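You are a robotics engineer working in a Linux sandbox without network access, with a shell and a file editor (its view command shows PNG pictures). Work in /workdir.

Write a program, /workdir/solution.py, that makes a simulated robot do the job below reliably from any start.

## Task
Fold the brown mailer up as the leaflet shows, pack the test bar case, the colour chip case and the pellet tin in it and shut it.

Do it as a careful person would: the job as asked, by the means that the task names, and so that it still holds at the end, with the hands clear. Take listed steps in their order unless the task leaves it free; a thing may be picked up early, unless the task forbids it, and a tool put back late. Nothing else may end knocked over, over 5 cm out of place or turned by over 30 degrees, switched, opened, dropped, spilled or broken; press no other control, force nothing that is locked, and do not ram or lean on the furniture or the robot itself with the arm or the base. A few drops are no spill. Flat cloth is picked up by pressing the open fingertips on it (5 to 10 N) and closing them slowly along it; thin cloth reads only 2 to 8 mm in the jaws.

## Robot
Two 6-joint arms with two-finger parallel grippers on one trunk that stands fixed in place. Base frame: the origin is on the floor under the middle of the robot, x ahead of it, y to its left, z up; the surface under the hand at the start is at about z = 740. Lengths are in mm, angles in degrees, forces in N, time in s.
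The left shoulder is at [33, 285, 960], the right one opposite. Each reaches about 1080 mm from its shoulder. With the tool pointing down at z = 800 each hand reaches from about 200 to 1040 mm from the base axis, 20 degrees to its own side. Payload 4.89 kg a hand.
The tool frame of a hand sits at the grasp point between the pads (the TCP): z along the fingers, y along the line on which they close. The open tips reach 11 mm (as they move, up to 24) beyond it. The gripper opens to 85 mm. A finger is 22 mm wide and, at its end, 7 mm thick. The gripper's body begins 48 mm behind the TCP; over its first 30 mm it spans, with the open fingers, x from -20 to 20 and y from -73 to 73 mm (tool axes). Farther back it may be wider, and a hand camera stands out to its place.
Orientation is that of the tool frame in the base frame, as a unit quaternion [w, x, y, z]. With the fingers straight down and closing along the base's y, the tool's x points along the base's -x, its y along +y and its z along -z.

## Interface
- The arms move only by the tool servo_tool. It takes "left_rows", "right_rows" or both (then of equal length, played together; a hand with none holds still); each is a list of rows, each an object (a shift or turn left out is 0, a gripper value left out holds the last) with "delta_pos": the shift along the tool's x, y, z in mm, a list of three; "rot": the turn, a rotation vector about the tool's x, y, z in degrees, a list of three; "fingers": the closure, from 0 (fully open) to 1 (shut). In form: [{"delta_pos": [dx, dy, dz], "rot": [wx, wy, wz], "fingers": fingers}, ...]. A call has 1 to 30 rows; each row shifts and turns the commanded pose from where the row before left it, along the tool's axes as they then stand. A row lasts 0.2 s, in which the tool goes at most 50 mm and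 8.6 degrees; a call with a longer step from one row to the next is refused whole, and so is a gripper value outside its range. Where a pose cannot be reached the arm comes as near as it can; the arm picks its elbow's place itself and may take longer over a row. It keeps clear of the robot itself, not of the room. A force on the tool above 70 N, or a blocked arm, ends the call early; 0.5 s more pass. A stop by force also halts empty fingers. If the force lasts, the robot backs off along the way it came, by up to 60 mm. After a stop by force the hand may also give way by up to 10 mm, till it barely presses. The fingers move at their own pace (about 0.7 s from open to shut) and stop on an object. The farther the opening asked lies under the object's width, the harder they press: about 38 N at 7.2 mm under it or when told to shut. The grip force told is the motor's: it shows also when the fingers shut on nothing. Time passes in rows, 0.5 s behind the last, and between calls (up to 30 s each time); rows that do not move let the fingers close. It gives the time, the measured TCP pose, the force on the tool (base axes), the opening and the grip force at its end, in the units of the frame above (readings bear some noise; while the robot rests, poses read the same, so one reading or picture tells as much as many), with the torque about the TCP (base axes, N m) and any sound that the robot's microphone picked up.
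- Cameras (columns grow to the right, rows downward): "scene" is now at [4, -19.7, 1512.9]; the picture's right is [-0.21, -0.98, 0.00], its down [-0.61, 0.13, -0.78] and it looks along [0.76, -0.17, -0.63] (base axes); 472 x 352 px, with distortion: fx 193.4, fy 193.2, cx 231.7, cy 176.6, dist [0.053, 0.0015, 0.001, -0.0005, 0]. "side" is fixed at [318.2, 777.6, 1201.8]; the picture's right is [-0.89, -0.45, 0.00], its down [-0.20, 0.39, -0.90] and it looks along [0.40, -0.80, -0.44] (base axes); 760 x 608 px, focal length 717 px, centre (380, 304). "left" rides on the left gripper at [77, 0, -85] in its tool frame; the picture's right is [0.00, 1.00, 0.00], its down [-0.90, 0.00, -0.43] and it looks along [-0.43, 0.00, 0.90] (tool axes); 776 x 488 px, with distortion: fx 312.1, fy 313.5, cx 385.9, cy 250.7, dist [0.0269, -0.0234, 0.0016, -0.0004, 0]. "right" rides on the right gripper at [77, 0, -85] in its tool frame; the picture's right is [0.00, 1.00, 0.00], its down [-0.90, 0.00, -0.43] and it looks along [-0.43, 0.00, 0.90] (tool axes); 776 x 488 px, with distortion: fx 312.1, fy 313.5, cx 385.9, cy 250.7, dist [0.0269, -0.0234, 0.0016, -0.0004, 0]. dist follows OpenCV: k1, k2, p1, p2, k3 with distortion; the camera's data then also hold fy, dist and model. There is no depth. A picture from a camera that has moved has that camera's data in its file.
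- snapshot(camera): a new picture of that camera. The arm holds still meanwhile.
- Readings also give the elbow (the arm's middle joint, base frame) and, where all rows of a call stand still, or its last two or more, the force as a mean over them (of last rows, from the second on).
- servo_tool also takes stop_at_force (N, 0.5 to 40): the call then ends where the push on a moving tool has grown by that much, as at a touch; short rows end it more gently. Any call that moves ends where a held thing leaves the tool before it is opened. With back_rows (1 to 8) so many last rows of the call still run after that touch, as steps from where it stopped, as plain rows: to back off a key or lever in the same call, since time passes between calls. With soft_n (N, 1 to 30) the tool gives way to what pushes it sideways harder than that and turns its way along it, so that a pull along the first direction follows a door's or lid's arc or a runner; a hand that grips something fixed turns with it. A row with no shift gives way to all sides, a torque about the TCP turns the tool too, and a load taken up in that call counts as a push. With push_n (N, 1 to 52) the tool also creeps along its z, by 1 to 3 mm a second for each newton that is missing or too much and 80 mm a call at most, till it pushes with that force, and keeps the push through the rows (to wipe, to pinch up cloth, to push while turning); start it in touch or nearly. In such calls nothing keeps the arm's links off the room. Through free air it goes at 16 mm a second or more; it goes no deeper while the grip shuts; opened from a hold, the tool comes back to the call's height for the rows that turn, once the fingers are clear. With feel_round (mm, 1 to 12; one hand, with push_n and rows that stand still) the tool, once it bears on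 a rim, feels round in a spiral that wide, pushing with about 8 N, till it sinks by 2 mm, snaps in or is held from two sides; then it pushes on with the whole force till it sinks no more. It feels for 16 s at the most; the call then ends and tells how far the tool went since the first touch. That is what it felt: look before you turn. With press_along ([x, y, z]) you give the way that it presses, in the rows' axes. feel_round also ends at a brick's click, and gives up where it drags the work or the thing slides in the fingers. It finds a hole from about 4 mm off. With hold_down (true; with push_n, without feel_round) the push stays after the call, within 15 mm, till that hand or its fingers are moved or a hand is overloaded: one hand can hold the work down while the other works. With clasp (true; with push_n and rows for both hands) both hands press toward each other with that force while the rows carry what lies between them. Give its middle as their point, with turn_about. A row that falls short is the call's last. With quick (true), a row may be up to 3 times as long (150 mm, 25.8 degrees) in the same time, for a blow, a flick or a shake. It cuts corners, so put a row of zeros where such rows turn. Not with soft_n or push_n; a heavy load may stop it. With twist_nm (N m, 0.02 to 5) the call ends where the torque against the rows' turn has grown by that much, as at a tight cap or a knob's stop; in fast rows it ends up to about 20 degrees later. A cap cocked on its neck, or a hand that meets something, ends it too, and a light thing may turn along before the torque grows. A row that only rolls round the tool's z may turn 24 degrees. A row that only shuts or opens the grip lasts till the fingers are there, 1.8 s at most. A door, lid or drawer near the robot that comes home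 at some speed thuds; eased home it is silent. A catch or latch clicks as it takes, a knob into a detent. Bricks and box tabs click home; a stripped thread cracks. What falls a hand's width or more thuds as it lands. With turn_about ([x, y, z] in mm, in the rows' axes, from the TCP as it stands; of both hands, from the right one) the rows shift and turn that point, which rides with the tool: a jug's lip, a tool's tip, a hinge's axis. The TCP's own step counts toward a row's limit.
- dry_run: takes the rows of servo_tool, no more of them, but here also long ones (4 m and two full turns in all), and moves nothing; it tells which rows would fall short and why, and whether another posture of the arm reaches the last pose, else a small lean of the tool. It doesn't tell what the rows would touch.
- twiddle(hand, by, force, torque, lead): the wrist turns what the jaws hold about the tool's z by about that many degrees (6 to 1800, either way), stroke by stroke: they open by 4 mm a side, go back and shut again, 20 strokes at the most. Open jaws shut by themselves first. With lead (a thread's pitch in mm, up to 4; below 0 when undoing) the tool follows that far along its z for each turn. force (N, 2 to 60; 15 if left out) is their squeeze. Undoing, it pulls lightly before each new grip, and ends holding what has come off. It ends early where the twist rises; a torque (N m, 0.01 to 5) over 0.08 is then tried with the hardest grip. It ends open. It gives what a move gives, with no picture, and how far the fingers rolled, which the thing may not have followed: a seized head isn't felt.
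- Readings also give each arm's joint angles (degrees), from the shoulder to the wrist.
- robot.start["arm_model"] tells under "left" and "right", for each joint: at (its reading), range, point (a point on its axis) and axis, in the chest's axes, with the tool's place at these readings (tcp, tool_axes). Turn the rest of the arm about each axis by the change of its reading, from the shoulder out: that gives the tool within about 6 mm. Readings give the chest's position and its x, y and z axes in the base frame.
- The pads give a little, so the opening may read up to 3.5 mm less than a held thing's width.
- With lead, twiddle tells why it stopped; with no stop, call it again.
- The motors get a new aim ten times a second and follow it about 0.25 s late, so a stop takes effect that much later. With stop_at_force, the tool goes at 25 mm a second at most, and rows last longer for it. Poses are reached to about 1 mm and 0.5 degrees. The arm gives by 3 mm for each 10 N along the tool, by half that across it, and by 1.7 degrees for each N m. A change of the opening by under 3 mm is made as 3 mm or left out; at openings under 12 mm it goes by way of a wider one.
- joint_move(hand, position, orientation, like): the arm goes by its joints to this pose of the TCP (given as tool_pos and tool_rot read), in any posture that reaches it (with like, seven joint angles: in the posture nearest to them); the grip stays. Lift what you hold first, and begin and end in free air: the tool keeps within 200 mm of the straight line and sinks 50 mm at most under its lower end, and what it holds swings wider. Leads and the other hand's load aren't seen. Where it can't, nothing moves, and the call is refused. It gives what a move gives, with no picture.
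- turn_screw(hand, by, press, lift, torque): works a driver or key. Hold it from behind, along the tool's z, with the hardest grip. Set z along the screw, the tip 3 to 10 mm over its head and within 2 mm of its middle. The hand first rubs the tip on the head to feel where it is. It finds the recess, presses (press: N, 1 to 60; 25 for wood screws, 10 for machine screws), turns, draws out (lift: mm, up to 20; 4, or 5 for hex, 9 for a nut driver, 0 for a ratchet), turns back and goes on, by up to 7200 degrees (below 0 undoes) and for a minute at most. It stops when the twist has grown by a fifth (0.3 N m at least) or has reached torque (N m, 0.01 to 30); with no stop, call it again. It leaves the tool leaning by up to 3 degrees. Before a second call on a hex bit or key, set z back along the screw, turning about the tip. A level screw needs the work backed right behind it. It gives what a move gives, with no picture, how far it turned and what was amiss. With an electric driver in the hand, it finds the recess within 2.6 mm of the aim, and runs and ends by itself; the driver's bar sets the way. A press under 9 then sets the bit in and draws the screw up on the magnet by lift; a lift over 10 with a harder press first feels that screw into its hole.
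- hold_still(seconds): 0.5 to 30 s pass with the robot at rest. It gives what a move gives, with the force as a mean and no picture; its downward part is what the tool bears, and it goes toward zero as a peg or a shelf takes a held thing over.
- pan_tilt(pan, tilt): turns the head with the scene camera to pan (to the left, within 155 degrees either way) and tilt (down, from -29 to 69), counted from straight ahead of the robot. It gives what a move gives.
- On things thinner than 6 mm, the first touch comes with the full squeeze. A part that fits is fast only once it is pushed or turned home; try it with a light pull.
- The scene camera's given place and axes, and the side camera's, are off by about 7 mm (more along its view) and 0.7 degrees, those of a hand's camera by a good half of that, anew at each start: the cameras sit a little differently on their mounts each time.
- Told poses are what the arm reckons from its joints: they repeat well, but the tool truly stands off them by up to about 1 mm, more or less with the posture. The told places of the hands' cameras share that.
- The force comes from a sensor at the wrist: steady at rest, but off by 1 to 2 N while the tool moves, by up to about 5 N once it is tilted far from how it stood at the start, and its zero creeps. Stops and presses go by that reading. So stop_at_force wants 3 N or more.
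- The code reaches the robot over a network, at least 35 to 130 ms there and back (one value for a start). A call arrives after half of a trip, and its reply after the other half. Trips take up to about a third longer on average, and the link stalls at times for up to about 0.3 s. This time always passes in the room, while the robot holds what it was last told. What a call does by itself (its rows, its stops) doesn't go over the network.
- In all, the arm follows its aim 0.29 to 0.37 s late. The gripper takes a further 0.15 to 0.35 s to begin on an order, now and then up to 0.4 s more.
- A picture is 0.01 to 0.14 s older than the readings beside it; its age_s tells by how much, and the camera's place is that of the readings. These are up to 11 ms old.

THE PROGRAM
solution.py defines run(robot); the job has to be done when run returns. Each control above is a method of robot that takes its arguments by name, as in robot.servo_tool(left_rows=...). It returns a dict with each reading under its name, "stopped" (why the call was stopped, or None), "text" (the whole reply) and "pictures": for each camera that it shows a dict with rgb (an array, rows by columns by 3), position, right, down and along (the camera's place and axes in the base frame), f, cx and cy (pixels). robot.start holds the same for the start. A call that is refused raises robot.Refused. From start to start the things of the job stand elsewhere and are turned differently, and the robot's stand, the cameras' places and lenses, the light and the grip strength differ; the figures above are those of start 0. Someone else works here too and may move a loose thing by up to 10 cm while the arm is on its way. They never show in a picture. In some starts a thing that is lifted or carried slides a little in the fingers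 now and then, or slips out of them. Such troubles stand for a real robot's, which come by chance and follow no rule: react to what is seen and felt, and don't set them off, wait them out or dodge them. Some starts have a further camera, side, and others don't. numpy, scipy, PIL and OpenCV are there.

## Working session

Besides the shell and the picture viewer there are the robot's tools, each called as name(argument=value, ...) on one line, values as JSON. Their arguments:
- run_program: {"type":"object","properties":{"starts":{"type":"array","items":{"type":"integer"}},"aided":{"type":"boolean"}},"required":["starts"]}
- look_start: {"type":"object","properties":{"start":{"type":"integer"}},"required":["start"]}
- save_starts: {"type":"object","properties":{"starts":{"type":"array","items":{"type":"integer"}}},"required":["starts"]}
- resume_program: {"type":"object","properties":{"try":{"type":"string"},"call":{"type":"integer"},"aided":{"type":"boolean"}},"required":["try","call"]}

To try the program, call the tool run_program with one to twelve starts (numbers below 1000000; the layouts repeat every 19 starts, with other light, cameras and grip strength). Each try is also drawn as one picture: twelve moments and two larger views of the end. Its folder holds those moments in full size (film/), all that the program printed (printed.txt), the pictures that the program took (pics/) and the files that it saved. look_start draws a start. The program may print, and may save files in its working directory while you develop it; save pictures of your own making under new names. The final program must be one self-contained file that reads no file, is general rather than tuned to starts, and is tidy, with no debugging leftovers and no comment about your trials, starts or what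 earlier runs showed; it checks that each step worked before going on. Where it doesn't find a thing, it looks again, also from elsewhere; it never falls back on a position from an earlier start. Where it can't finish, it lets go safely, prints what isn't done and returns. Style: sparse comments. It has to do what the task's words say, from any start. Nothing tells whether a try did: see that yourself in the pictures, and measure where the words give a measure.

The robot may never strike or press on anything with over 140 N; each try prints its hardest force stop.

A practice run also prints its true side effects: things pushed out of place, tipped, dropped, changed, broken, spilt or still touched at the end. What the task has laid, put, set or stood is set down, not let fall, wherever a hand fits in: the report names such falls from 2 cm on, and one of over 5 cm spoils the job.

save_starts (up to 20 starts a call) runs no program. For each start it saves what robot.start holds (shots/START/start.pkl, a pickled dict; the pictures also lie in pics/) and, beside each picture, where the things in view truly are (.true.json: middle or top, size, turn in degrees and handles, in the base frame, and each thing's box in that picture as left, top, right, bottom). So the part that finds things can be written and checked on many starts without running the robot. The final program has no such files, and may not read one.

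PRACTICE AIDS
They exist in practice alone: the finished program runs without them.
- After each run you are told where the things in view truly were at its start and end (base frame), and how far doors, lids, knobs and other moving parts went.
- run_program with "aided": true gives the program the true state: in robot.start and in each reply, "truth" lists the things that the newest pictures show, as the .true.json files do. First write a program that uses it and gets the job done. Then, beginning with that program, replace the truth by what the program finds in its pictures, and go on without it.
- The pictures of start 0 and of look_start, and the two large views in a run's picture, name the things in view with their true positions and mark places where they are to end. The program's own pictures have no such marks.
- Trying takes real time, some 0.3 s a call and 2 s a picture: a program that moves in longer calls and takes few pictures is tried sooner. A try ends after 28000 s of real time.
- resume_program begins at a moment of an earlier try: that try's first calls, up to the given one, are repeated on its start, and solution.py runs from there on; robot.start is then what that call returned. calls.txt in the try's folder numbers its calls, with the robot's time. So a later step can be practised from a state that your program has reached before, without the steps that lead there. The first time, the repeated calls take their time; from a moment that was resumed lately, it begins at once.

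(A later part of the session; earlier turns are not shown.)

```bash
cd /workdir && cat dev/job.py
```

```text
ARM_BASES = {-1: vec(60, 420), 1: vec(60, -420)}
ENDS = {BAR: -1, CHIPS: 1}
VIEWS = (230, 0), (240, 1), (140, -1)
# Places on small panels, where a fingertip has the best hold for sliding the blank.
PRESS_SPOTS = [(name, vec(side * u, v, 0)) for side in SIDES for name, u, v in (
    ('base', 200, 0), ('front', 120, -87), ('back', 120, 87), ('back', 113, 186), ('back', 50, 258), ('front', 55, -90))]


def chain(hinge, lengths, angles):
    """End of a row of panels, as (distance out, height), and its slope."""
    slopes = np.cumsum(angles)
    return vec(hinge, CARD / 2) + sum(n * vec(*cs(s)) for n, s in zip(lengths, slopes)), slopes[-1]


def lid_end(angle, bend):
    """Where the tuck is when the back wall stands at an angle and the lid gives by so much."""
    bend *= min(1, angle / 15)
    return chain(56.5, (63.1, 109.4, 21), (angle, bend, bend * 0.15))


def under_lid(angle, u=64):
    """Way point with one finger of the right hand behind the tuck."""
    (v, z), slope = lid_end(angle, 8)
    c, s = cs(slope)
    behind = 1.3 + 11 * s
    return pad(vec(u, v + behind * s, z - behind * c - 12 * np.clip((130 - slope) / 40, 0, 1)), lean(X, 55), X)


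def home(side):
    return tip((side * 270, -50, 210), upright(), 40)


def ears(end):
    return [f'{hand} {end} ear' for hand in HANDS]


class Bench:
    """Looking, holding the mailer down and retrying. Places are (right, toward the lid, up) from the mailer's floor."""

    def __init__(self, robot):
        self.arms, self.eyes = Arms(robot), Eyes(robot)
        self.holder, self.up, self.way_out = None, Z, []
        self.worked, self.load = (), None
        self.edge, self.places, self.bias, self.table_view = None, {}, np.zeros(3), None

    @property
    def state(self):
        return self.eyes.state

    def middle(self):
        return middle_of(self.state)

    def set_frame(self):
        x, y, z, yaw = (self.state[k] for k in ('x', 'y', 'z', 'yaw'))
        if abs(wrap(yaw + 90)) > 12 or x > 730:
            x, y, yaw = min(self.middle()[0] - MIDDLE[1], 700), self.middle()[1], -90
        self.arms.set_frame((x, y, z), yaw)

    def local(self, place):
        return self.arms.axes.T @ (place - self.arms.origin)

    def go(self, side, *way, **options):
        return self.arms.move({hand_of(side): list(way)}, **options)

    def free_sides(self):
        return [side for side in SIDES if not self.holder or side != self.holder[0]]

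    def go_home(self, *sides):
        self.arms.move({hand_of(side): [home(side)] for side in sides}, rest=1)
        self.arms.sync(*map(hand_of, sides))

    def views(self, out, camera):
        ways = {}
        for side in self.free_sides():
            way = ways[hand_of(side)] = [watch(vec(side * out, -20, 360), (0, 40, 30), unit((side * camera, -0.2, 0)))]
            if self.arms.at(hand_of(side))[0][2] < 200:
                way.insert(0, home(side))
        self.arms.move(ways, rest=2)
        self.arms.sync(*ways)
        return [self.eyes.take(hand) for hand in ways]

    def look(self, expected=None):
        """Measures the mailer, from other places too if need be; expected guesses the creases worked since."""
        expected = expected or {crease: self.state[crease] for crease in self.worked}
        if not any(self.eyes.track(self.views(*view), expected) for view in VIEWS[:1 if self.holder else None]):
            raise Trouble('the mailer was not made out')
        self.set_frame()

    def overview(self):
        """A picture from the head, with both hands out of its way."""
        self.let_go()
        R = self.arms.axes.T @ upright(-X)
        self.arms.move({hand_of(side): [home(side)] * bool(self.edge) + [(self.local(vec(450, -side * 410, 1110)), R, OPEN)]
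                        for side in SIDES}, rest=1)
        return self.eyes.take('scene')

    def hold(self, side, spot, R, force, gap=0, drag=(0, 0, 0)):
        """Pins the mailer down with one hand, then looks at it with the other."""
        arms, hand = self.arms, hand_of(side)
        if self.holder == (side, spot) and arms.force(hand)[2] > force / 2:
            return
        self.let_go()
        z, self.up = spot[2], vec(0, R[1, 2] / R[2, 2], 1)
        high = spot + (125 - z) * self.up
        self.way_out = [tip(high + side * 12 * X, R, gap), tip((side * 215, high[1] - 20, 175), R, gap)]
        self.go(side, home(side), *reversed(self.way_out), tip(spot + (85 - z) * self.up, R, gap))
        self.holder = side, spot
        touched = arms.feel(hand, (z - 73) * self.up, 6, 5) if z < 20 else False
        if touched or not arms.feel(hand, -30 * self.up, 4, 2) or abs(arms.fingertip(hand)[2] - z) > 9:
            raise Trouble('the holding hand did not meet the card where it should')
        arms.press(hand, force, drag)
        self.look()

    def let_go(self):
        if self.holder:
            side, hand = self.holder[0], hand_of(self.holder[0])
            self.holder = None
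            self.arms.shift(hand, (115 - self.arms.fingertip(hand)[2]) * self.up, step=20, rest=2)
            self.arms.sync(hand)
            self.go(side, *self.way_out, home(side))

    def withdraw(self):
        """Takes the hands out from wherever they are."""
        arms = self.arms
        for side in self.free_sides():
            hand = hand_of(side)
            arms.sync(hand)
            if arms.fingertip(hand)[2] < 190:
                with suppress(Trouble):
                    arms.shift(hand, -70 * arms.at(hand)[1][:, 2], step=10, rest=2)
                arms.sync(hand)
                with suppress(Trouble):
                    arms.shift(hand, max(0, 250 - arms.fingertip(hand)[2]) * Z, step=20)
            self.go_home(side)
        self.let_go()

    def achieve(self, what, act, *arguments, tries=5):
        """Repeats a step, which tells whether it worked, until it has."""
        self.worked = ()
        for attempt in range(tries):
            try:
                if attempt and self.edge:
                    self.withdraw()
                    self.look()
                if act(*arguments, attempt):
                    return
                print(f'{what}: not yet done')
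            except Trouble as trouble:
                print(f'{what}: {trouble}')
        raise Trouble(f'could not {what}')


class Handling(Bench):
    """Finds the things on the table, makes room and lays the blank straight."""

    def survey(self, attempt):
        arms, state = self.arms, self.state
        arms.call('pan_tilt', pan=(0, 10, -10)[attempt % 3], tilt=45)
        picture = self.overview()
        rough = find_blank(picture, state)
        if not rough:
            raise Trouble('the mailer was not seen')
        self.eyes.state = rough
        self.set_frame()
        self.go_home(*SIDES)
        p, R = self.local(self.middle()), lean(-Y, 10)
        self.go(1, tip(p + 150 * Z, R), tip(p + 25 * Z, R))
        if not arms.feel('right', -50 * Z):
            raise Trouble('the table was not felt')
        rough['z'] += arms.fingertip('right')[2] - CARD - 2
        arms.shift('right', 150 * Z)
        self.set_frame()
        self.eyes.calibrate([picture for view in VIEWS for picture in self.views(*view)])
        self.set_frame()
        seen, _ = fit([picture], rough, {'x': 20, 'y': 20, 'yaw': 10}, (4, 2))
        self.bias = np.clip(vec(self.state['x'] - seen['x'], self.state['y'] - seen['y'], 0), -25, 25)
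        self.edge = find_edge(picture, self.state) + self.bias[0]
        self.table_view = picture
        self.note_spots(picture)
        self.views(*VIEWS[0])
        return True

    def note_spots(self, picture):
        spots = find_spots(picture, self.state, grid((self.edge + 240, 0), 225, 590, 4, self.state['z']))
        self.places.update({name: place + self.bias * (picture.camera == 'scene') for name, place in spots.items()})

    def side_for(self, place):
        return 1 if self.local(place)[0] > 0 else -1

    def close_look(self, name, side, place, size):
        picture = self.eyes.take(hand_of(side))
        return find_thing(picture, self.state, name, grid(place, size, size, 0.9, self.state['z']))

    def guesses(self, name):
        if name in self.places:
            yield self.places[name]
        self.note_spots(self.overview())
        if name in self.places:
            yield self.places[name]
        yield self.middle()
        for y in (-330, 330, -520, 520):
            for ahead in (130, 340):
                yield vec(self.edge + ahead, y, self.state['z'])

    def seek(self, name):
        """Looks for a thing where it was last seen, then elsewhere; leaves a hand above it."""
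        for place in self.guesses(name):
            for _ in range(3):
                side, target = self.side_for(place), self.local(place)
                if side * self.arms.at(hand_of(-side))[0][0] > -200:
                    self.go_home(-side)
                eye = self.local(vec(min(place[0] - 20, 730), place[1], place[2] + 345))
                self.go(side, watch(eye, target), rest=2)
                thing = self.close_look(name, side, place, 180)
                if not thing:
                    break
                near, place = np.linalg.norm(thing.place - place) < 60, thing.place
                if near:
                    self.places[name] = place
                    return thing
        raise Trouble(f'the {name} was not found')

    def inside(self, place):
        u, v, _ = self.local(place)
        return abs(u) < 90 and abs(v) < 56

    def pick(self, name, thing):
        """Grips a thing across its width; gives the side of the hand that has it."""
        arms, width = self.arms, SIZES[name][1]
        side = self.side_for(thing.place)
        hand, gap, camera, tilt = hand_of(side), width + 26, -Y, 0
        if thing.yaw is not None:
            # Leaning toward its camera keeps the back of the hand off the open lid.
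            camera, tilt = arms.axes.T @ vec(*cs(thing.yaw), 0), 10
            camera *= -1 if camera[1] > 0 else 1
        back = arms.axes.T @ vec(*ARM_BASES[side] - thing.place[:2], 0)
        stretch = np.linalg.norm(back)
        R = lean(back, min((stretch - 885) / 4, 20), camera) if stretch > 890 else lean(camera, tilt, camera)

        def above(height, gap=gap, nearer=0):
            dip = max(abs(R[2]) @ (11, gap / 2, 0) - 3, 0)
            return tip(self.local(thing.place) + (height + dip) * Z + nearer * unit(back), R, gap)
        self.go(side, above(260, gap, max(stretch - 830, 0)), above(85), rest=2)
        again = self.close_look(name, side, thing.place, 120)
        if not again or np.linalg.norm(again.place - thing.place) > 10:
            raise Trouble(f'the {name} has been moved')
        self.go(side, above(30))
        if self.go(side, above(5), step=4, stop_at_force=6):
            raise Trouble(f'a finger met something beside the {name}')
        self.go(side, (above(5, width)[0], R, width - 8), rest=5)
        if abs(arms.gap(hand) - width + 1) > 4.5:
            self.go(side, above(9), rest=4)
            raise Trouble(f'the {name} was not gripped squarely')
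        self.load = name, side, arms.at(hand)
        return side

    def withdraw(self):
        """First puts back what a hand still holds."""
        if self.load:
            name, side, (p, R) = self.load
            self.load = None
            self.arms.wait(0.5)
            if abs(self.arms.gap(hand_of(side)) - SIZES[name][1]) < 6:
                self.arms.sync(hand_of(side))
                now, held = self.arms.at(hand_of(side))
                self.carry(name, side, [(now * (1, 1, 0) + 100 * Z, held, None), (p + 85 * Z, R, None), (p + 10 * Z, R, None)])
                self.set_down(side, 10, 10)
                self.places[name] = self.arms.origin + self.arms.axes @ (p * (1, 1, 0))
        super().withdraw()

    def carry(self, name, side, way):
        self.go(side, *way, step=20, laden=True)
        if self.arms.gap(hand_of(side)) < SIZES[name][1] - 6:
            raise Trouble(f'the {name} slipped out')

    def set_down(self, side, depth, spread):
        """Lowers what the hand holds until it stands, and lets go."""
        arms, hand = self.arms, hand_of(side)
        arms.feel(hand, -(depth + 6) * Z, 3, 2, laden=True)
        self.load = None
        arms.shift(hand, 0 * Z, arms.gap(hand) + spread, rest=4)
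        arms.shift(hand, 40 * Z, step=10)

    def route(self, x):
        """Places and turns of the blank's middle on its way to lying straight with its floor at x."""
        start, yaw = self.middle(), self.state['yaw']
        goal = vec(x + MIDDLE[1], 0, start[2])
        steps = max(2, int(np.linalg.norm(goal - start) / 15))
        return ([(place, yaw) for place in np.linspace(start, goal, steps)]
                + [(goal, yaw + turn) for turn in span(0, wrap(-90 - yaw), 4)])

    def stations(self):
        """Where the floor has to lie to raise the front wall off the table, and where the lid is within reach."""
        far = max(545, self.edge + 147)
        return far, min(far, 630)

    def room(self, place):
        """How far a place is from all that the blank will cover."""
        far, near = self.stations()
        poses = self.route(far) + [(vec(near + MIDDLE[1], 0, place[2]), -90)]
        outline = np.concatenate([marks[:, :2] for marks in MARKS.values()]) - MIDDLE[:2]
        return min(np.linalg.norm(outline - ((place - middle) @ rot(Z, yaw))[:2], axis=1).min() for middle, yaw in poses)

    def in_the_way(self, name, place, margin):
        stretch = np.linalg.norm(place[:2] - ARM_BASES[self.side_for(place)])
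        return self.room(place) < np.hypot(*SIZES[name][:2]) / 2 + margin or stretch > 930 - margin

    def parking(self, name, place):
        side, view = self.side_for(place), self.table_view
        spots = grid((self.edge + 210, -side * 400), 131, 121, 20, place[2]).reshape(-1, 3)
        for spot in sorted(spots, key=lambda spot: np.linalg.norm(spot - place)):
            patch = grid(spot - self.bias, 70, 70, 10, spot[2])
            empty = (sample(view.table, view.project(patch, self.state)) > 0.5) | (np.linalg.norm(patch - place, axis=-1) < 70)
            apart = all(np.linalg.norm(spot - other) > 140 for key, other in self.places.items() if key != name)
            if apart and empty.mean() > 0.9 and not self.in_the_way(name, spot, 90):
                return spot
        raise Trouble(f'no free place for the {name}')

    def put_aside(self, name, attempt):
        thing = self.seek(name)
        if self.in_the_way(name, thing.place, 75):
            shift = self.local(self.parking(name, thing.place)) - self.local(thing.place)
            side = self.pick(name, thing)
            p, R = self.arms.at(hand_of(side))
            self.carry(name, side, [(p + 24 * Z, R, None), (p + shift + 24 * Z, R, None), (p + shift + 8 * Z, R, None)])
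            self.set_down(side, 8, 16)
            self.arms.shift(hand_of(side), 150 * Z)
            self.places[name] = thing.place + self.arms.axes @ shift
< truncated lines 332-480 >
....5 + 50 * c, 1.3 + 50 * s) + normal * off, R)
        if self.state['back'] < 58:
            self.push_lid(134, 58)
        else:
            self.go(1, home(1))
        p, R, _ = wall(50)
        self.go(1, *((p + d, R, 0) for d in ((170, 40, 90), (110, 30, 10), (30, 20, 0))))
        self.go(1, *(wall(a) for a in [*span(55, 150, 6), *span(152, 161, 2)]), step=20)
        self.arms.wait(9)
        self.go(1, *(wall(a) for a in span(150, 70, 8)), (p + (110, 0, 20), R, 0), (p + (200, 0, 100), R, 0))
        self.look({'back': 87, 'lid': 0, **dict.fromkeys(ears('back'), -30)})
        return self.state['back'] > 78

    def fold_ears(self, side, attempt):
        names = [f'{hand_of(side)} {end} ear' for end in ('front', 'back')]
        self.hold_floor(-side)
        self.worked = names
        R = lean(side * X, 50)

        def at(end, angle, out=0, up=0):
            c, s = cs(angle)
            off = 1.3 + 4.5 * abs(s) + 10 * abs(c)
            return tip((side * (95 + 37 * c + off * s + out), end * (58 - 37 * s + off * c), 15 + up), R)
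        self.go(side, home(side))
        for end, name in zip((-1, 1), names):
            if self.state[name] < 70:
                self.go(side, *(tip((side * u, end * v, z), R) for u, v, z in ((205, 135, 80), (128, 135, 15), (128, 80, 15))),
                        *(at(end, a) for a in span(0, 149, 10)))
                self.arms.wait(6)
                self.go(side, *(at(end, a) for a in span(135, 85, 12)), at(end, 85, 40, 20), at(end, 85, 110, 70))
        self.look(dict.fromkeys(names, 87))
        return min(self.state[name] for name in names) > 65

    def side_panels(self, side):
        return [f'{hand_of(side)} {name}' for name in ('wall', 'top', 'inner')]

    def side_wall(self, side, attempt):
        self.hold_floor(-side)
        self.worked = names = self.side_panels(side)
        out, R = side * X, lean(side * X, 40)

        def edge(depth, slope=0):
            (r, z), _ = chain(161.3, (6.9, 61.8 - depth), (slope / 2, slope / 2))
            R = lean(out, 4 + max(slope - 12, 0) / 2) @ upright().T @ rot(out, np.clip(2.5 * (slope - 2), 0, 22)) @ upright()
            return pad(vec(side * r, 0, z - CARD / 2 + z0), R, out)

        def under(angle, length=46):
            p, slope = chain(98.3, (63, 6.9, length), (angle, min(8, angle), min(15 + angle, 32)))
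            c, s = cs(slope)
            return pad(vec(side * (p[0] + 2 * s), 0, p[1] - 2 * c), R, out)
        self.go(side, home(side))
        if sum(self.state[name] for name in names) < 15:
            z0 = self.floor_at(side, vec(side * 238, 0, 0), lean(out, 4), out)
            depth = self.preload(side, edge, out, 8 + attempt)
            self.go(side, *(edge(depth, slope) for slope in span(2, 55, 3)), rest=3)
            p, lifted, gap = edge(depth, 55)
            self.go(side, (p + 25 * out, lifted, gap), (p + 70 * out + 10 * Z, lifted, gap), step=10)
        self.go(side, pad(vec(side * 255, 0, 40), R, out), pad(vec(side * 240, 0, 7), R, out))
        self.get_under(side, pad(vec(side * 221, 0, 7), R, out), under(1))
        self.go(side, *(under(a) for a in span(4, 92, 7)), step=20, rest=10)
        self.go(side, *(under(a) for a in span(85, 25, 8)), under(20, 100))
        self.look(dict(zip(names, (48, 4, 26))))
        return self.state[names[0]] > 30

    def inner_wall(self, side, attempt):
        self.hold_floor(-side)
        self.worked = names = self.side_panels(side)
        arms, hand, out = self.arms, hand_of(side), side * X

        def at(p, tilt, gap):
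            return pad(vec(side * p[0], -14, p[1]), lean(out, tilt), -out, gap)

        def rising(angle, length):
            p, slope = chain(98.3, (63, 6.9, length), (angle, 4, 28))
            c, s = cs(slope)
            return at(p + 9 * vec(s, -c), np.interp(angle, (25, 90), (50, 28)), 20)

        def rolling(slope):
            top = np.clip(slope - 35, 0, 92)
            p, _ = chain(98.3, (63, 6.9, np.interp(slope, (118, 150), (10, 46))), (90, top, slope - top))
            p = p + (1.3 + 7 * np.clip((65 - slope) / 50, 0, 1)) * vec(*cs(slope))
            tilt = min(25, (180 - slope) * 0.45)
            return at(p, tilt, max((101 - p[0]) / cs(tilt)[0], np.interp(slope, (140, 160), (30, 0))))
        arms.clicks = 0
        self.go(side, home(side))
        if not self.rolled(names):
            self.go(side, rising(20, 110), rising(20, 70), rising(25, 40))
            self.go(side, *(rising(a, np.interp(a, (25, 80), (40, 10))) for a in span(30, 90, 7)), step=15, rest=2)
            self.go(side, *(rolling(slope) for slope in span(40, 150, 6)), step=5, rest=2)
            # The tabs drag on the floor from here on, so the finger slides up the wall as it pushes.
            self.go(side, *(at((u, z), tilt, 101 - u) for u, z, tilt in (
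                (73, 22, 9), (77, 23, 6), (81, 24.5, 4), (85, 26, 2), (88, 27, 1), (90, 28, 0))), step=1.5, rest=2)
            p, R, _ = at((90.1, 28), 0, 11)
            self.go(side, (p, R, 7), rest=4)
            self.go(side, (p - 8 * Z, R, 7), step=2, rest=4)
            self.go(side, (p - 8 * Z, R, 34), rest=3)
            arms.shift(hand, 85 * Z)
        for v, z, tilt in ((0, 54, 8), (-28, 51, 0), (28, 53, 19)):
            if v == 0 or arms.clicks < 2:
                R = lean(-Y, tilt)
                self.go(side, *(tip((side * 94.5, v, height), R) for height in (110, 76)))
                self.go(side, tip((side * 94.5, v, z), R), step=3, rest=4)
                arms.shift(hand, 55 * Z)
        self.go(side, tip((side * 150, -20, 150), upright()))
        self.look(dict.fromkeys(names, 90))
        return self.rolled(names)

    def rolled(self, names):
        return self.state[names[0]] > 80 and sum(self.state[name] for name in names) > 245

    def lean_back(self, attempt):
        """Nudges the lid back if it leans over the box, into the way of the hands and the side walls."""
        def top(back):
            return vec(0, *chain(56.5, (63.1, 150), (back, self.state['lid']))[0])
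        if top(self.state['back'])[1] < 52:
            if self.rolled(self.side_panels(1)):
                self.hold_wall(1)
            else:
                self.hold_flap()
            self.worked, side = ['back', 'lid'], -self.holder[0]
            backs = span(self.state['back'] + 8, 84 - 5 * attempt, 2)
            way = [tip(top(back) + (side * u, -12, 0), lean(side * X, 60)) for back, u in [(backs[0], 180), *((b, 60) for b in backs)]]
            self.go(side, home(side), *way, rest=10)
            self.go(side, *reversed(way))
            self.look()
        return top(self.state['back'])[1] >= 52

    def footprint(self, name):
        """Finds a thing; gives its middle and half its extent across and along the mailer."""
        thing, (length, width, _) = self.seek(name), SIZES[name]
        c, s = abs(vec(*cs(thing.yaw - self.state['yaw']))) if name != TIN else (0, 1)
        return self.local(thing.place), vec(length * c + width * s, length * s + width * c) / 2

    def put_in(self, name, thing, spot):
        arms, side = self.arms, self.pick(name, thing)
        p, held = arms.at(hand_of(side))
        # Only on the diagonal do the fingers find room round the tin.
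        turn = rot(Z, -side * 45 * (name == TIN) - np.degrees(np.arctan2(-held[1, 1], -held[0, 1])))
        R, goal = turn @ held, spot + turn @ (p - self.local(thing.place))
        beside = vec(side * 200, -25, p[2])
        self.carry(name, side, [(p + 24 * Z, held, None), (beside + 24 * Z, R, None), (beside + 85 * Z, R, None)])
        self.carry(name, side, [(goal + 82 * Z, R, None)])
        self.go(side, (goal + 9 * Z, R, None), step=5, stop_at_force=5, laden=True)
        if arms.at(hand_of(side))[0][2] > goal[2] + 11:
            raise Trouble(f'the {name} met something on its way down')
        self.set_down(side, 9, 7)
        self.places[name] = arms.origin + arms.axes @ (spot * (1, 1, 0))
        self.go(side, (goal + 72 * Z, R, None), (goal + (0, -50, 250), R, None))

    def pack(self, name, attempt):
        """The cases go in near the middle and are pushed to the ends; the tin goes between them."""
        self.let_go()
        if not attempt:
            self.look()
        thing, width, end = self.seek(name), SIZES[name][1], ENDS.get(name, 0)
        if not self.inside(thing.place):
            self.put_in(name, thing, vec(end * 20, 3, CARD) if end else vec((-3, -6, 0)[attempt % 3], 0, CARD))
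        if end:
            self.go_home(-end)
            R, start, stop = lean(-Y, 10), -width / 2, 85 + attempt - width - 12.5
            self.go(end, *(tip((end * start, v, z), R) for v, z in ((-50, 250), (3, 75), (3, 42))), rest=3)
            self.go(end, *(tip((end * u, 3, z), R) for u, z in ((start, 8), (stop, 8), (stop - 15, 10))), step=6)
            self.go(end, *(tip((end * (stop - 15), v, z), R) for v, z in ((3, 75), (-50, 250))))
        middle, half = self.footprint(name)
        return self.inside(self.places[name]) and (not end or end * middle[0] - half[0] > 80 - width)

    def close_up(self, attempt):
        """Draws both cases toward the tin, from under where the wings and the tuck come down."""
        self.let_go()
        found = {name: self.footprint(name) for name in ENDS}
        if all((abs(middle[:2] - 3 * Y[:2]) + half < (80, 54)).all() for middle, half in found.values()):
            return True
        self.go_home(*SIDES)

        def ways(share, height):
            return {hand_of(end): [tip(found[name][0] + share * (vec(end * (75 - SIZES[name][1] / 2), 3, 0) - found[name][0])
                                       + (CARD + SIZES[name][2] + height) * Z, lean(end * X, 10, end * X))]
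                    for name, end in ENDS.items()}
        self.arms.move(ways(0, 130))
        self.arms.move(ways(0, 10), step=20)
        self.arms.move(ways(0, -2.5), step=3, rest=2)
        self.arms.move(ways(1.2, -2.5), step=2, rest=2)
        self.arms.move(ways(1.2, 10), step=4)
        self.arms.move(ways(1.2, 130))
        self.go_home(*SIDES)
        found = {name: self.footprint(name) for name in ENDS}
        return all((abs(middle[:2] - 3 * Y[:2]) + half < (80, 54)).all() for middle, half in found.values())

    def hold_wall(self, side):
        self.hold(side, (side * 102, -15, 63), lean(side * X, 25, side * X), 40)

    def bend_tuck(self, attempt):
        self.hold_wall(-1)
        self.worked = ['tuck', 'lid']

        def at(roll, gap=17, u=62):
            R = lean(X, 72, -X) @ rot(Z, -roll)
            across = R[:, 1] * np.sign(R[:, 1] @ vec(0, *cs(roll)))
            edge = vec(u, 59.5 - 9 * max(0, -cs(roll)[0]), 162 + (u - 62) * 0.32)
            return tip(edge + 11 * R[:, 0] + across * (gap / 2 if gap < 20 else 0), R, gap)
        self.go(1, home(1), at(0, 70, 220), at(0, 70))
        self.go(1, at(0, 40), at(10), at(20), step=3, rest=3)
        self.go(1, *(at(a) for a in span(25, 98, 6)))
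        self.arms.wait(6)
        self.go(1, *(at(a) for a in span(92, 60, 8)), at(60, 40), rest=3)
        self.go(1, at(60, 40, 220))
        self.look({'tuck': 52, 'lid': 0})
        return self.state['tuck'] > 35

    def bend_wing(self, side, attempt):
        name = hand_of(side) + ' wing'
        self.hold_wall(-side)
        self.worked = [name]
        R = lean(side * X, 65)

        def at(angle, out=0, up=0):
            c, s = cs(angle)
            off = 1.3 + 4.5 * abs(s) + 10 * abs(c)
            return tip((side * (87 + 35 * c + off * s + out), 60 - 35 * s + off * c, 104 + up), R)
        self.go(side, home(side), at(-35, 90, 20), at(-35), *(at(a) for a in span(-20, 150, 10)))
        self.arms.wait(6)
        self.go(side, *(at(a) for a in span(140, 85, 12)), at(85, 110, 30))
        self.look({name: 89})
        return self.state[name] > 78

    def shut(self, attempt):
        self.hold_wall(-1)
        self.worked = ['lid', 'tuck']
        arms = self.arms

        def at(lid, tuck, away=0):
            (c, s), (ct, st) = cs(lid), cs(lid + tuck)
            off = 1.3 + away + 6 * np.clip((110 - lid - tuck) / 50, 0, 1)
            p = vec(0, 57 - 109.4 * s - 39 * st + off * ct, 64.4 + 109.4 * c + 39 * ct + off * st)
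            return pad(p, lean(-Y, 25, X), -Y, 50)
        lid, tuck = self.state['lid'], self.state['tuck']
        self.go(1, home(1), rest=3)
        zero = arms.force('right')[2]
        if lid < 62:
            p, R, gap = at(lid, tuck, 25)
            self.go(1, (p + (200, -30, 30), R, gap), (p + 30 * Z, R, gap), (p, R, gap))
            way = [(0, 55), (10, 70), (20, 84), (30, 96), (38, 105), (44, 112), (50, 116), (55, 118), (60, 118), (64, 116)]
            self.go(1, at(lid, tuck), *(at(*w) for w in way if w[0] > lid), step=6, rest=2)
        else:
            self.go(1, *(pad(vec(0, -3, z), lean(-Y, 14, X), Y, 50) for z in (190, 130)))
        for v, z, tilt in ((-3, 84, 14), (-8, 76, 5), (-12, 68, 0), (-15, 59, -4)):
            self.go(1, pad(vec(0, v, z), lean(-Y, tilt, X), Y, 50), step=3, turn=4, rest=2)
            if arms.force('right')[2] - zero > 16:
                raise Trouble('the lid met something')
        arms.wait(10)
        arms.shift('right', 60 * Z, step=5)
        self.let_go()
        self.look({'lid': 90, 'tuck': 89})
        return self.state['lid'] > 85


def steps(job):
    yield 'find the mailer', job.survey
    for name in sorted(SIZES, key=lambda name: -abs(job.places.get(name, Z)[1])):
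        yield f'make room beside the {name}', job.put_aside, name
    far, near = job.stations()
    yield 'lay the mailer straight', job.lay_straight, far
    yield 'raise the front wall', job.front_wall
    if near < far:
        yield 'draw the mailer nearer', job.lay_straight, near
    yield 'lift the lid off the table', job.lift_lid
    yield 'raise the back wall', job.back_wall
    yield 'lean the lid back from the floor', job.lean_back
    for side in (1, -1):
        yield f'fold the {hand_of(side)} ears in', job.fold_ears, side
    for side in (-1, 1):
        yield f'raise the {hand_of(side)} wall', job.side_wall, side
    for side in (1, -1):
        yield f'lock the {hand_of(side)} inner wall', job.inner_wall, side
        yield f'lean the lid back from the {hand_of(side)} wall', job.lean_back
    for name in SIZES:
        yield f'pack the {name}', job.pack, name
    yield 'draw the cases together', job.close_up
    yield 'bend the left wing', job.bend_wing, -1
    yield 'bend the tuck', job.bend_tuck
    yield 'bend the right wing', job.bend_wing, 1
    yield 'shut the lid', job.shut


def run(robot):
    job = Folding(robot)
    try:
        for step in steps(job):
            job.achieve(*step)
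        print('The mailer is folded, packed and shut.')
    except (Trouble, robot.Refused) as trouble:
        print(f'Not done: {trouble}; the steps after it are left undone too.')
        with suppress(Trouble, robot.Refused):
            job.withdraw()
```

```bash
cd /workdir && cat dev/core.py
```

```text
import re
from collections import namedtuple
from contextlib import suppress

import numpy as np
import cv2
from scipy.spatial.transform import Rotation

X, Y, Z = np.eye(3)
HANDS, SIDES = ('left', 'right'), (-1, 1)
CARD = 2.6
OPEN = 85.0


def vec(*v):
    return np.array(v, float)


def unit(v):
    v = np.asarray(v, float)
    return v / np.linalg.norm(v)


def rot(axis, deg):
    return cv2.Rodrigues(unit(axis) * np.radians(deg))[0]


def cs(deg):
    return np.cos(np.radians(deg)), np.sin(np.radians(deg))


def wrap(deg, period=360):
    return (deg + period / 2) % period - period / 2


def hand_of(side):
    return 'right' if side > 0 else 'left'


def span(a, b, step):
    return np.linspace(a, b, int(np.ceil(abs(b - a) / step)) + 1)


def upright(camera=-Y):
    """Tool pointing down, with its camera toward the given side."""
    x = unit(camera)
    return np.c_[x, np.cross(-Z, x), -Z]


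def lean(toward, deg, camera=-Y):
    return rot(np.cross(Z, toward), deg) @ upright(camera)


def reach(gap):
    """How far the fingertips stand beyond the TCP at an opening."""
    return np.sqrt(57.5 ** 2 - (gap / 2 - 5.7) ** 2) - 32.9


def tip(p, R, gap=0.0):
    """Way point with the middle between the fingertips at p."""
    return np.asarray(p, float) - R[:, 2] * reach(gap), R, gap


def pad(p, R, side, gap=OPEN):
    """Way point with the inner tip edge of the finger on the given side at p."""
    return tip(p - R[:, 1] * np.sign(R[:, 1] @ side) * gap / 2, R, gap)


def watch(eye, target, camera=-Y):
    """Way point from which the hand's camera, standing at eye, sees the target clear of the fingers."""
    back = unit(np.subtract(eye, target))
    R = lean(back * (1, 1, 0), np.degrees(np.arccos(back[2])), camera) @ rot(Y, 12)
    return eye - R @ (77, 0, -85), R, OPEN


class Trouble(Exception):
    pass


class Arms:
    """Moves both hands through way points given in a frame that lies on the table."""

    def __init__(self, robot):
        self.robot, self.last, self.aim = robot, robot.start, {}
        self.origin, self.axes = np.zeros(3), np.eye(3)
        self.clicks = 0
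        self.sync(*HANDS)

    def call(self, tool, **arguments):
        self.last = getattr(self.robot, tool)(**arguments)
        self.clicks += str(self.last.get('heard')).count('click')
        return self.last

    def wait(self, seconds):
        self.call('hold_still', seconds=seconds)

    def set_frame(self, origin, yaw):
        self.origin, self.axes = vec(*origin), rot(Z, yaw)

    def measured(self, hand):
        w, x, y, z = self.last[hand + '_tool_rot']
        return vec(*self.last[hand + '_tool_pos']), Rotation.from_quat([x, y, z, w]).as_matrix()

    def sync(self, *hands):
        for hand in hands:
            self.aim[hand] = self.measured(hand)

    def local(self, pose):
        return self.axes.T @ (pose[0] - self.origin), self.axes.T @ pose[1]

    def at(self, hand):
        return self.local(self.aim[hand])

    def fingertip(self, hand):
        p, R = self.local(self.measured(hand))
        return p + R[:, 2] * reach(self.gap(hand))

    def force(self, hand):
        return self.axes.T @ vec(*self.last.get(hand + '_mean force', self.last[hand + '_ft_force']))

    def gap(self, hand):
        return self.last[hand + '_opening']

    def plan(self, ways, step, turn):
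        """Cuts way points into rows; each comes with its end pose and the number of its way point."""
        plan, now = [], {h: self.aim[h] for h in ways}
        for i in range(max(map(len, ways.values()))):
            legs = {}
            for hand, way in ways.items():
                p, R, gap = way[min(i, len(way) - 1)]
                spin = Rotation.from_matrix(now[hand][1].T @ self.axes @ R).as_rotvec(degrees=True)
                legs[hand] = self.origin + self.axes @ p - now[hand][0], spin, gap
            n = max(max(np.linalg.norm(d) / step, np.linalg.norm(s) / turn) for d, s, _ in legs.values())
            n = max(1, int(np.ceil(n - 1e-6)))
            for _ in range(n):
                rows = {}
                for hand, (shift, spin, gap) in legs.items():
                    p, R = now[hand]
                    rows[hand] = {'delta_pos': (R.T @ shift / n).tolist(), 'rot': (spin / n).tolist()}
                    if gap is not None:
                        rows[hand]['fingers'] = float(np.clip(1 - gap / OPEN, 0, 1))
                    now[hand] = p + shift / n, R @ Rotation.from_rotvec(spin / n, degrees=True).as_matrix()
                plan.append((rows, dict(now), i))
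        return plan

    def move(self, ways, step=40.0, turn=8.0, rest=0, laden=False, **options):
        """Plays lists of (position, axes, opening) per hand together; tells whether a touch ended it."""
        for _ in range(8):
            plan = self.plan(ways, step, turn)
            plan += [({h: {} for h in ways}, *plan[-1][1:])] * rest
            for i in range(0, len(plan), 30):
                part = plan[i:i + 30]
                why = self.call('servo_tool', **{h + '_rows': [p[0][h] for p in part] for h in ways}, **options)['stopped']
                if why:
                    break
                self.aim.update(part[-1][1])
            else:
                if any(np.linalg.norm(self.aim[h][0] - self.measured(h)[0]) > 30 for h in ways):
                    self.sync(*ways)
                    raise Trouble('a pose was out of reach')
                return False
            self.sync(*ways)
            if 'as was asked' in why:
                return True
            if laden or 'left the tool' not in why:
                raise Trouble(why)
            # Card that touches both fingers counts as held, and its leaving them is no mishap.
            row = re.search(r'row (\d+)', why)
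            k = part[min(int(row[1]), len(part)) - 1 if row else 0][2]
            ways = {h: way[min(k, len(way) - 1):] for h, way in ways.items()}
        raise Trouble('the move was stopped again and again')

    def shift(self, hand, by, gap=None, **options):
        p, R = self.at(hand)
        return self.move({hand: [(p + by, R, gap)]}, **options)

    def feel(self, hand, by, force=3, step=1.0, **options):
        """Moves until the hand touches something; tells whether it did."""
        return self.shift(hand, by, step=step, stop_at_force=force, **options)

    def press(self, hand, force, drag=(0, 0, 0)):
        """Bears down and keeps doing so; drag leans the fingertip against a push to come."""
        R = self.aim[hand][1]
        rows = [{}] * 6 + [{'delta_pos': (R.T @ self.axes @ vec(*drag) / 2).tolist()}] * 2 + [{}] * 2
        for _ in range(4):
            self.call('servo_tool', **{hand + '_rows': rows}, push_n=force, hold_down=True,
                      press_along=(R.T @ -Z).tolist())
            self.sync(hand)
            if not self.last['stopped'] and self.force(hand)[2] > 0.7 * force:
                return
        raise Trouble('the hand could not bear down')
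```

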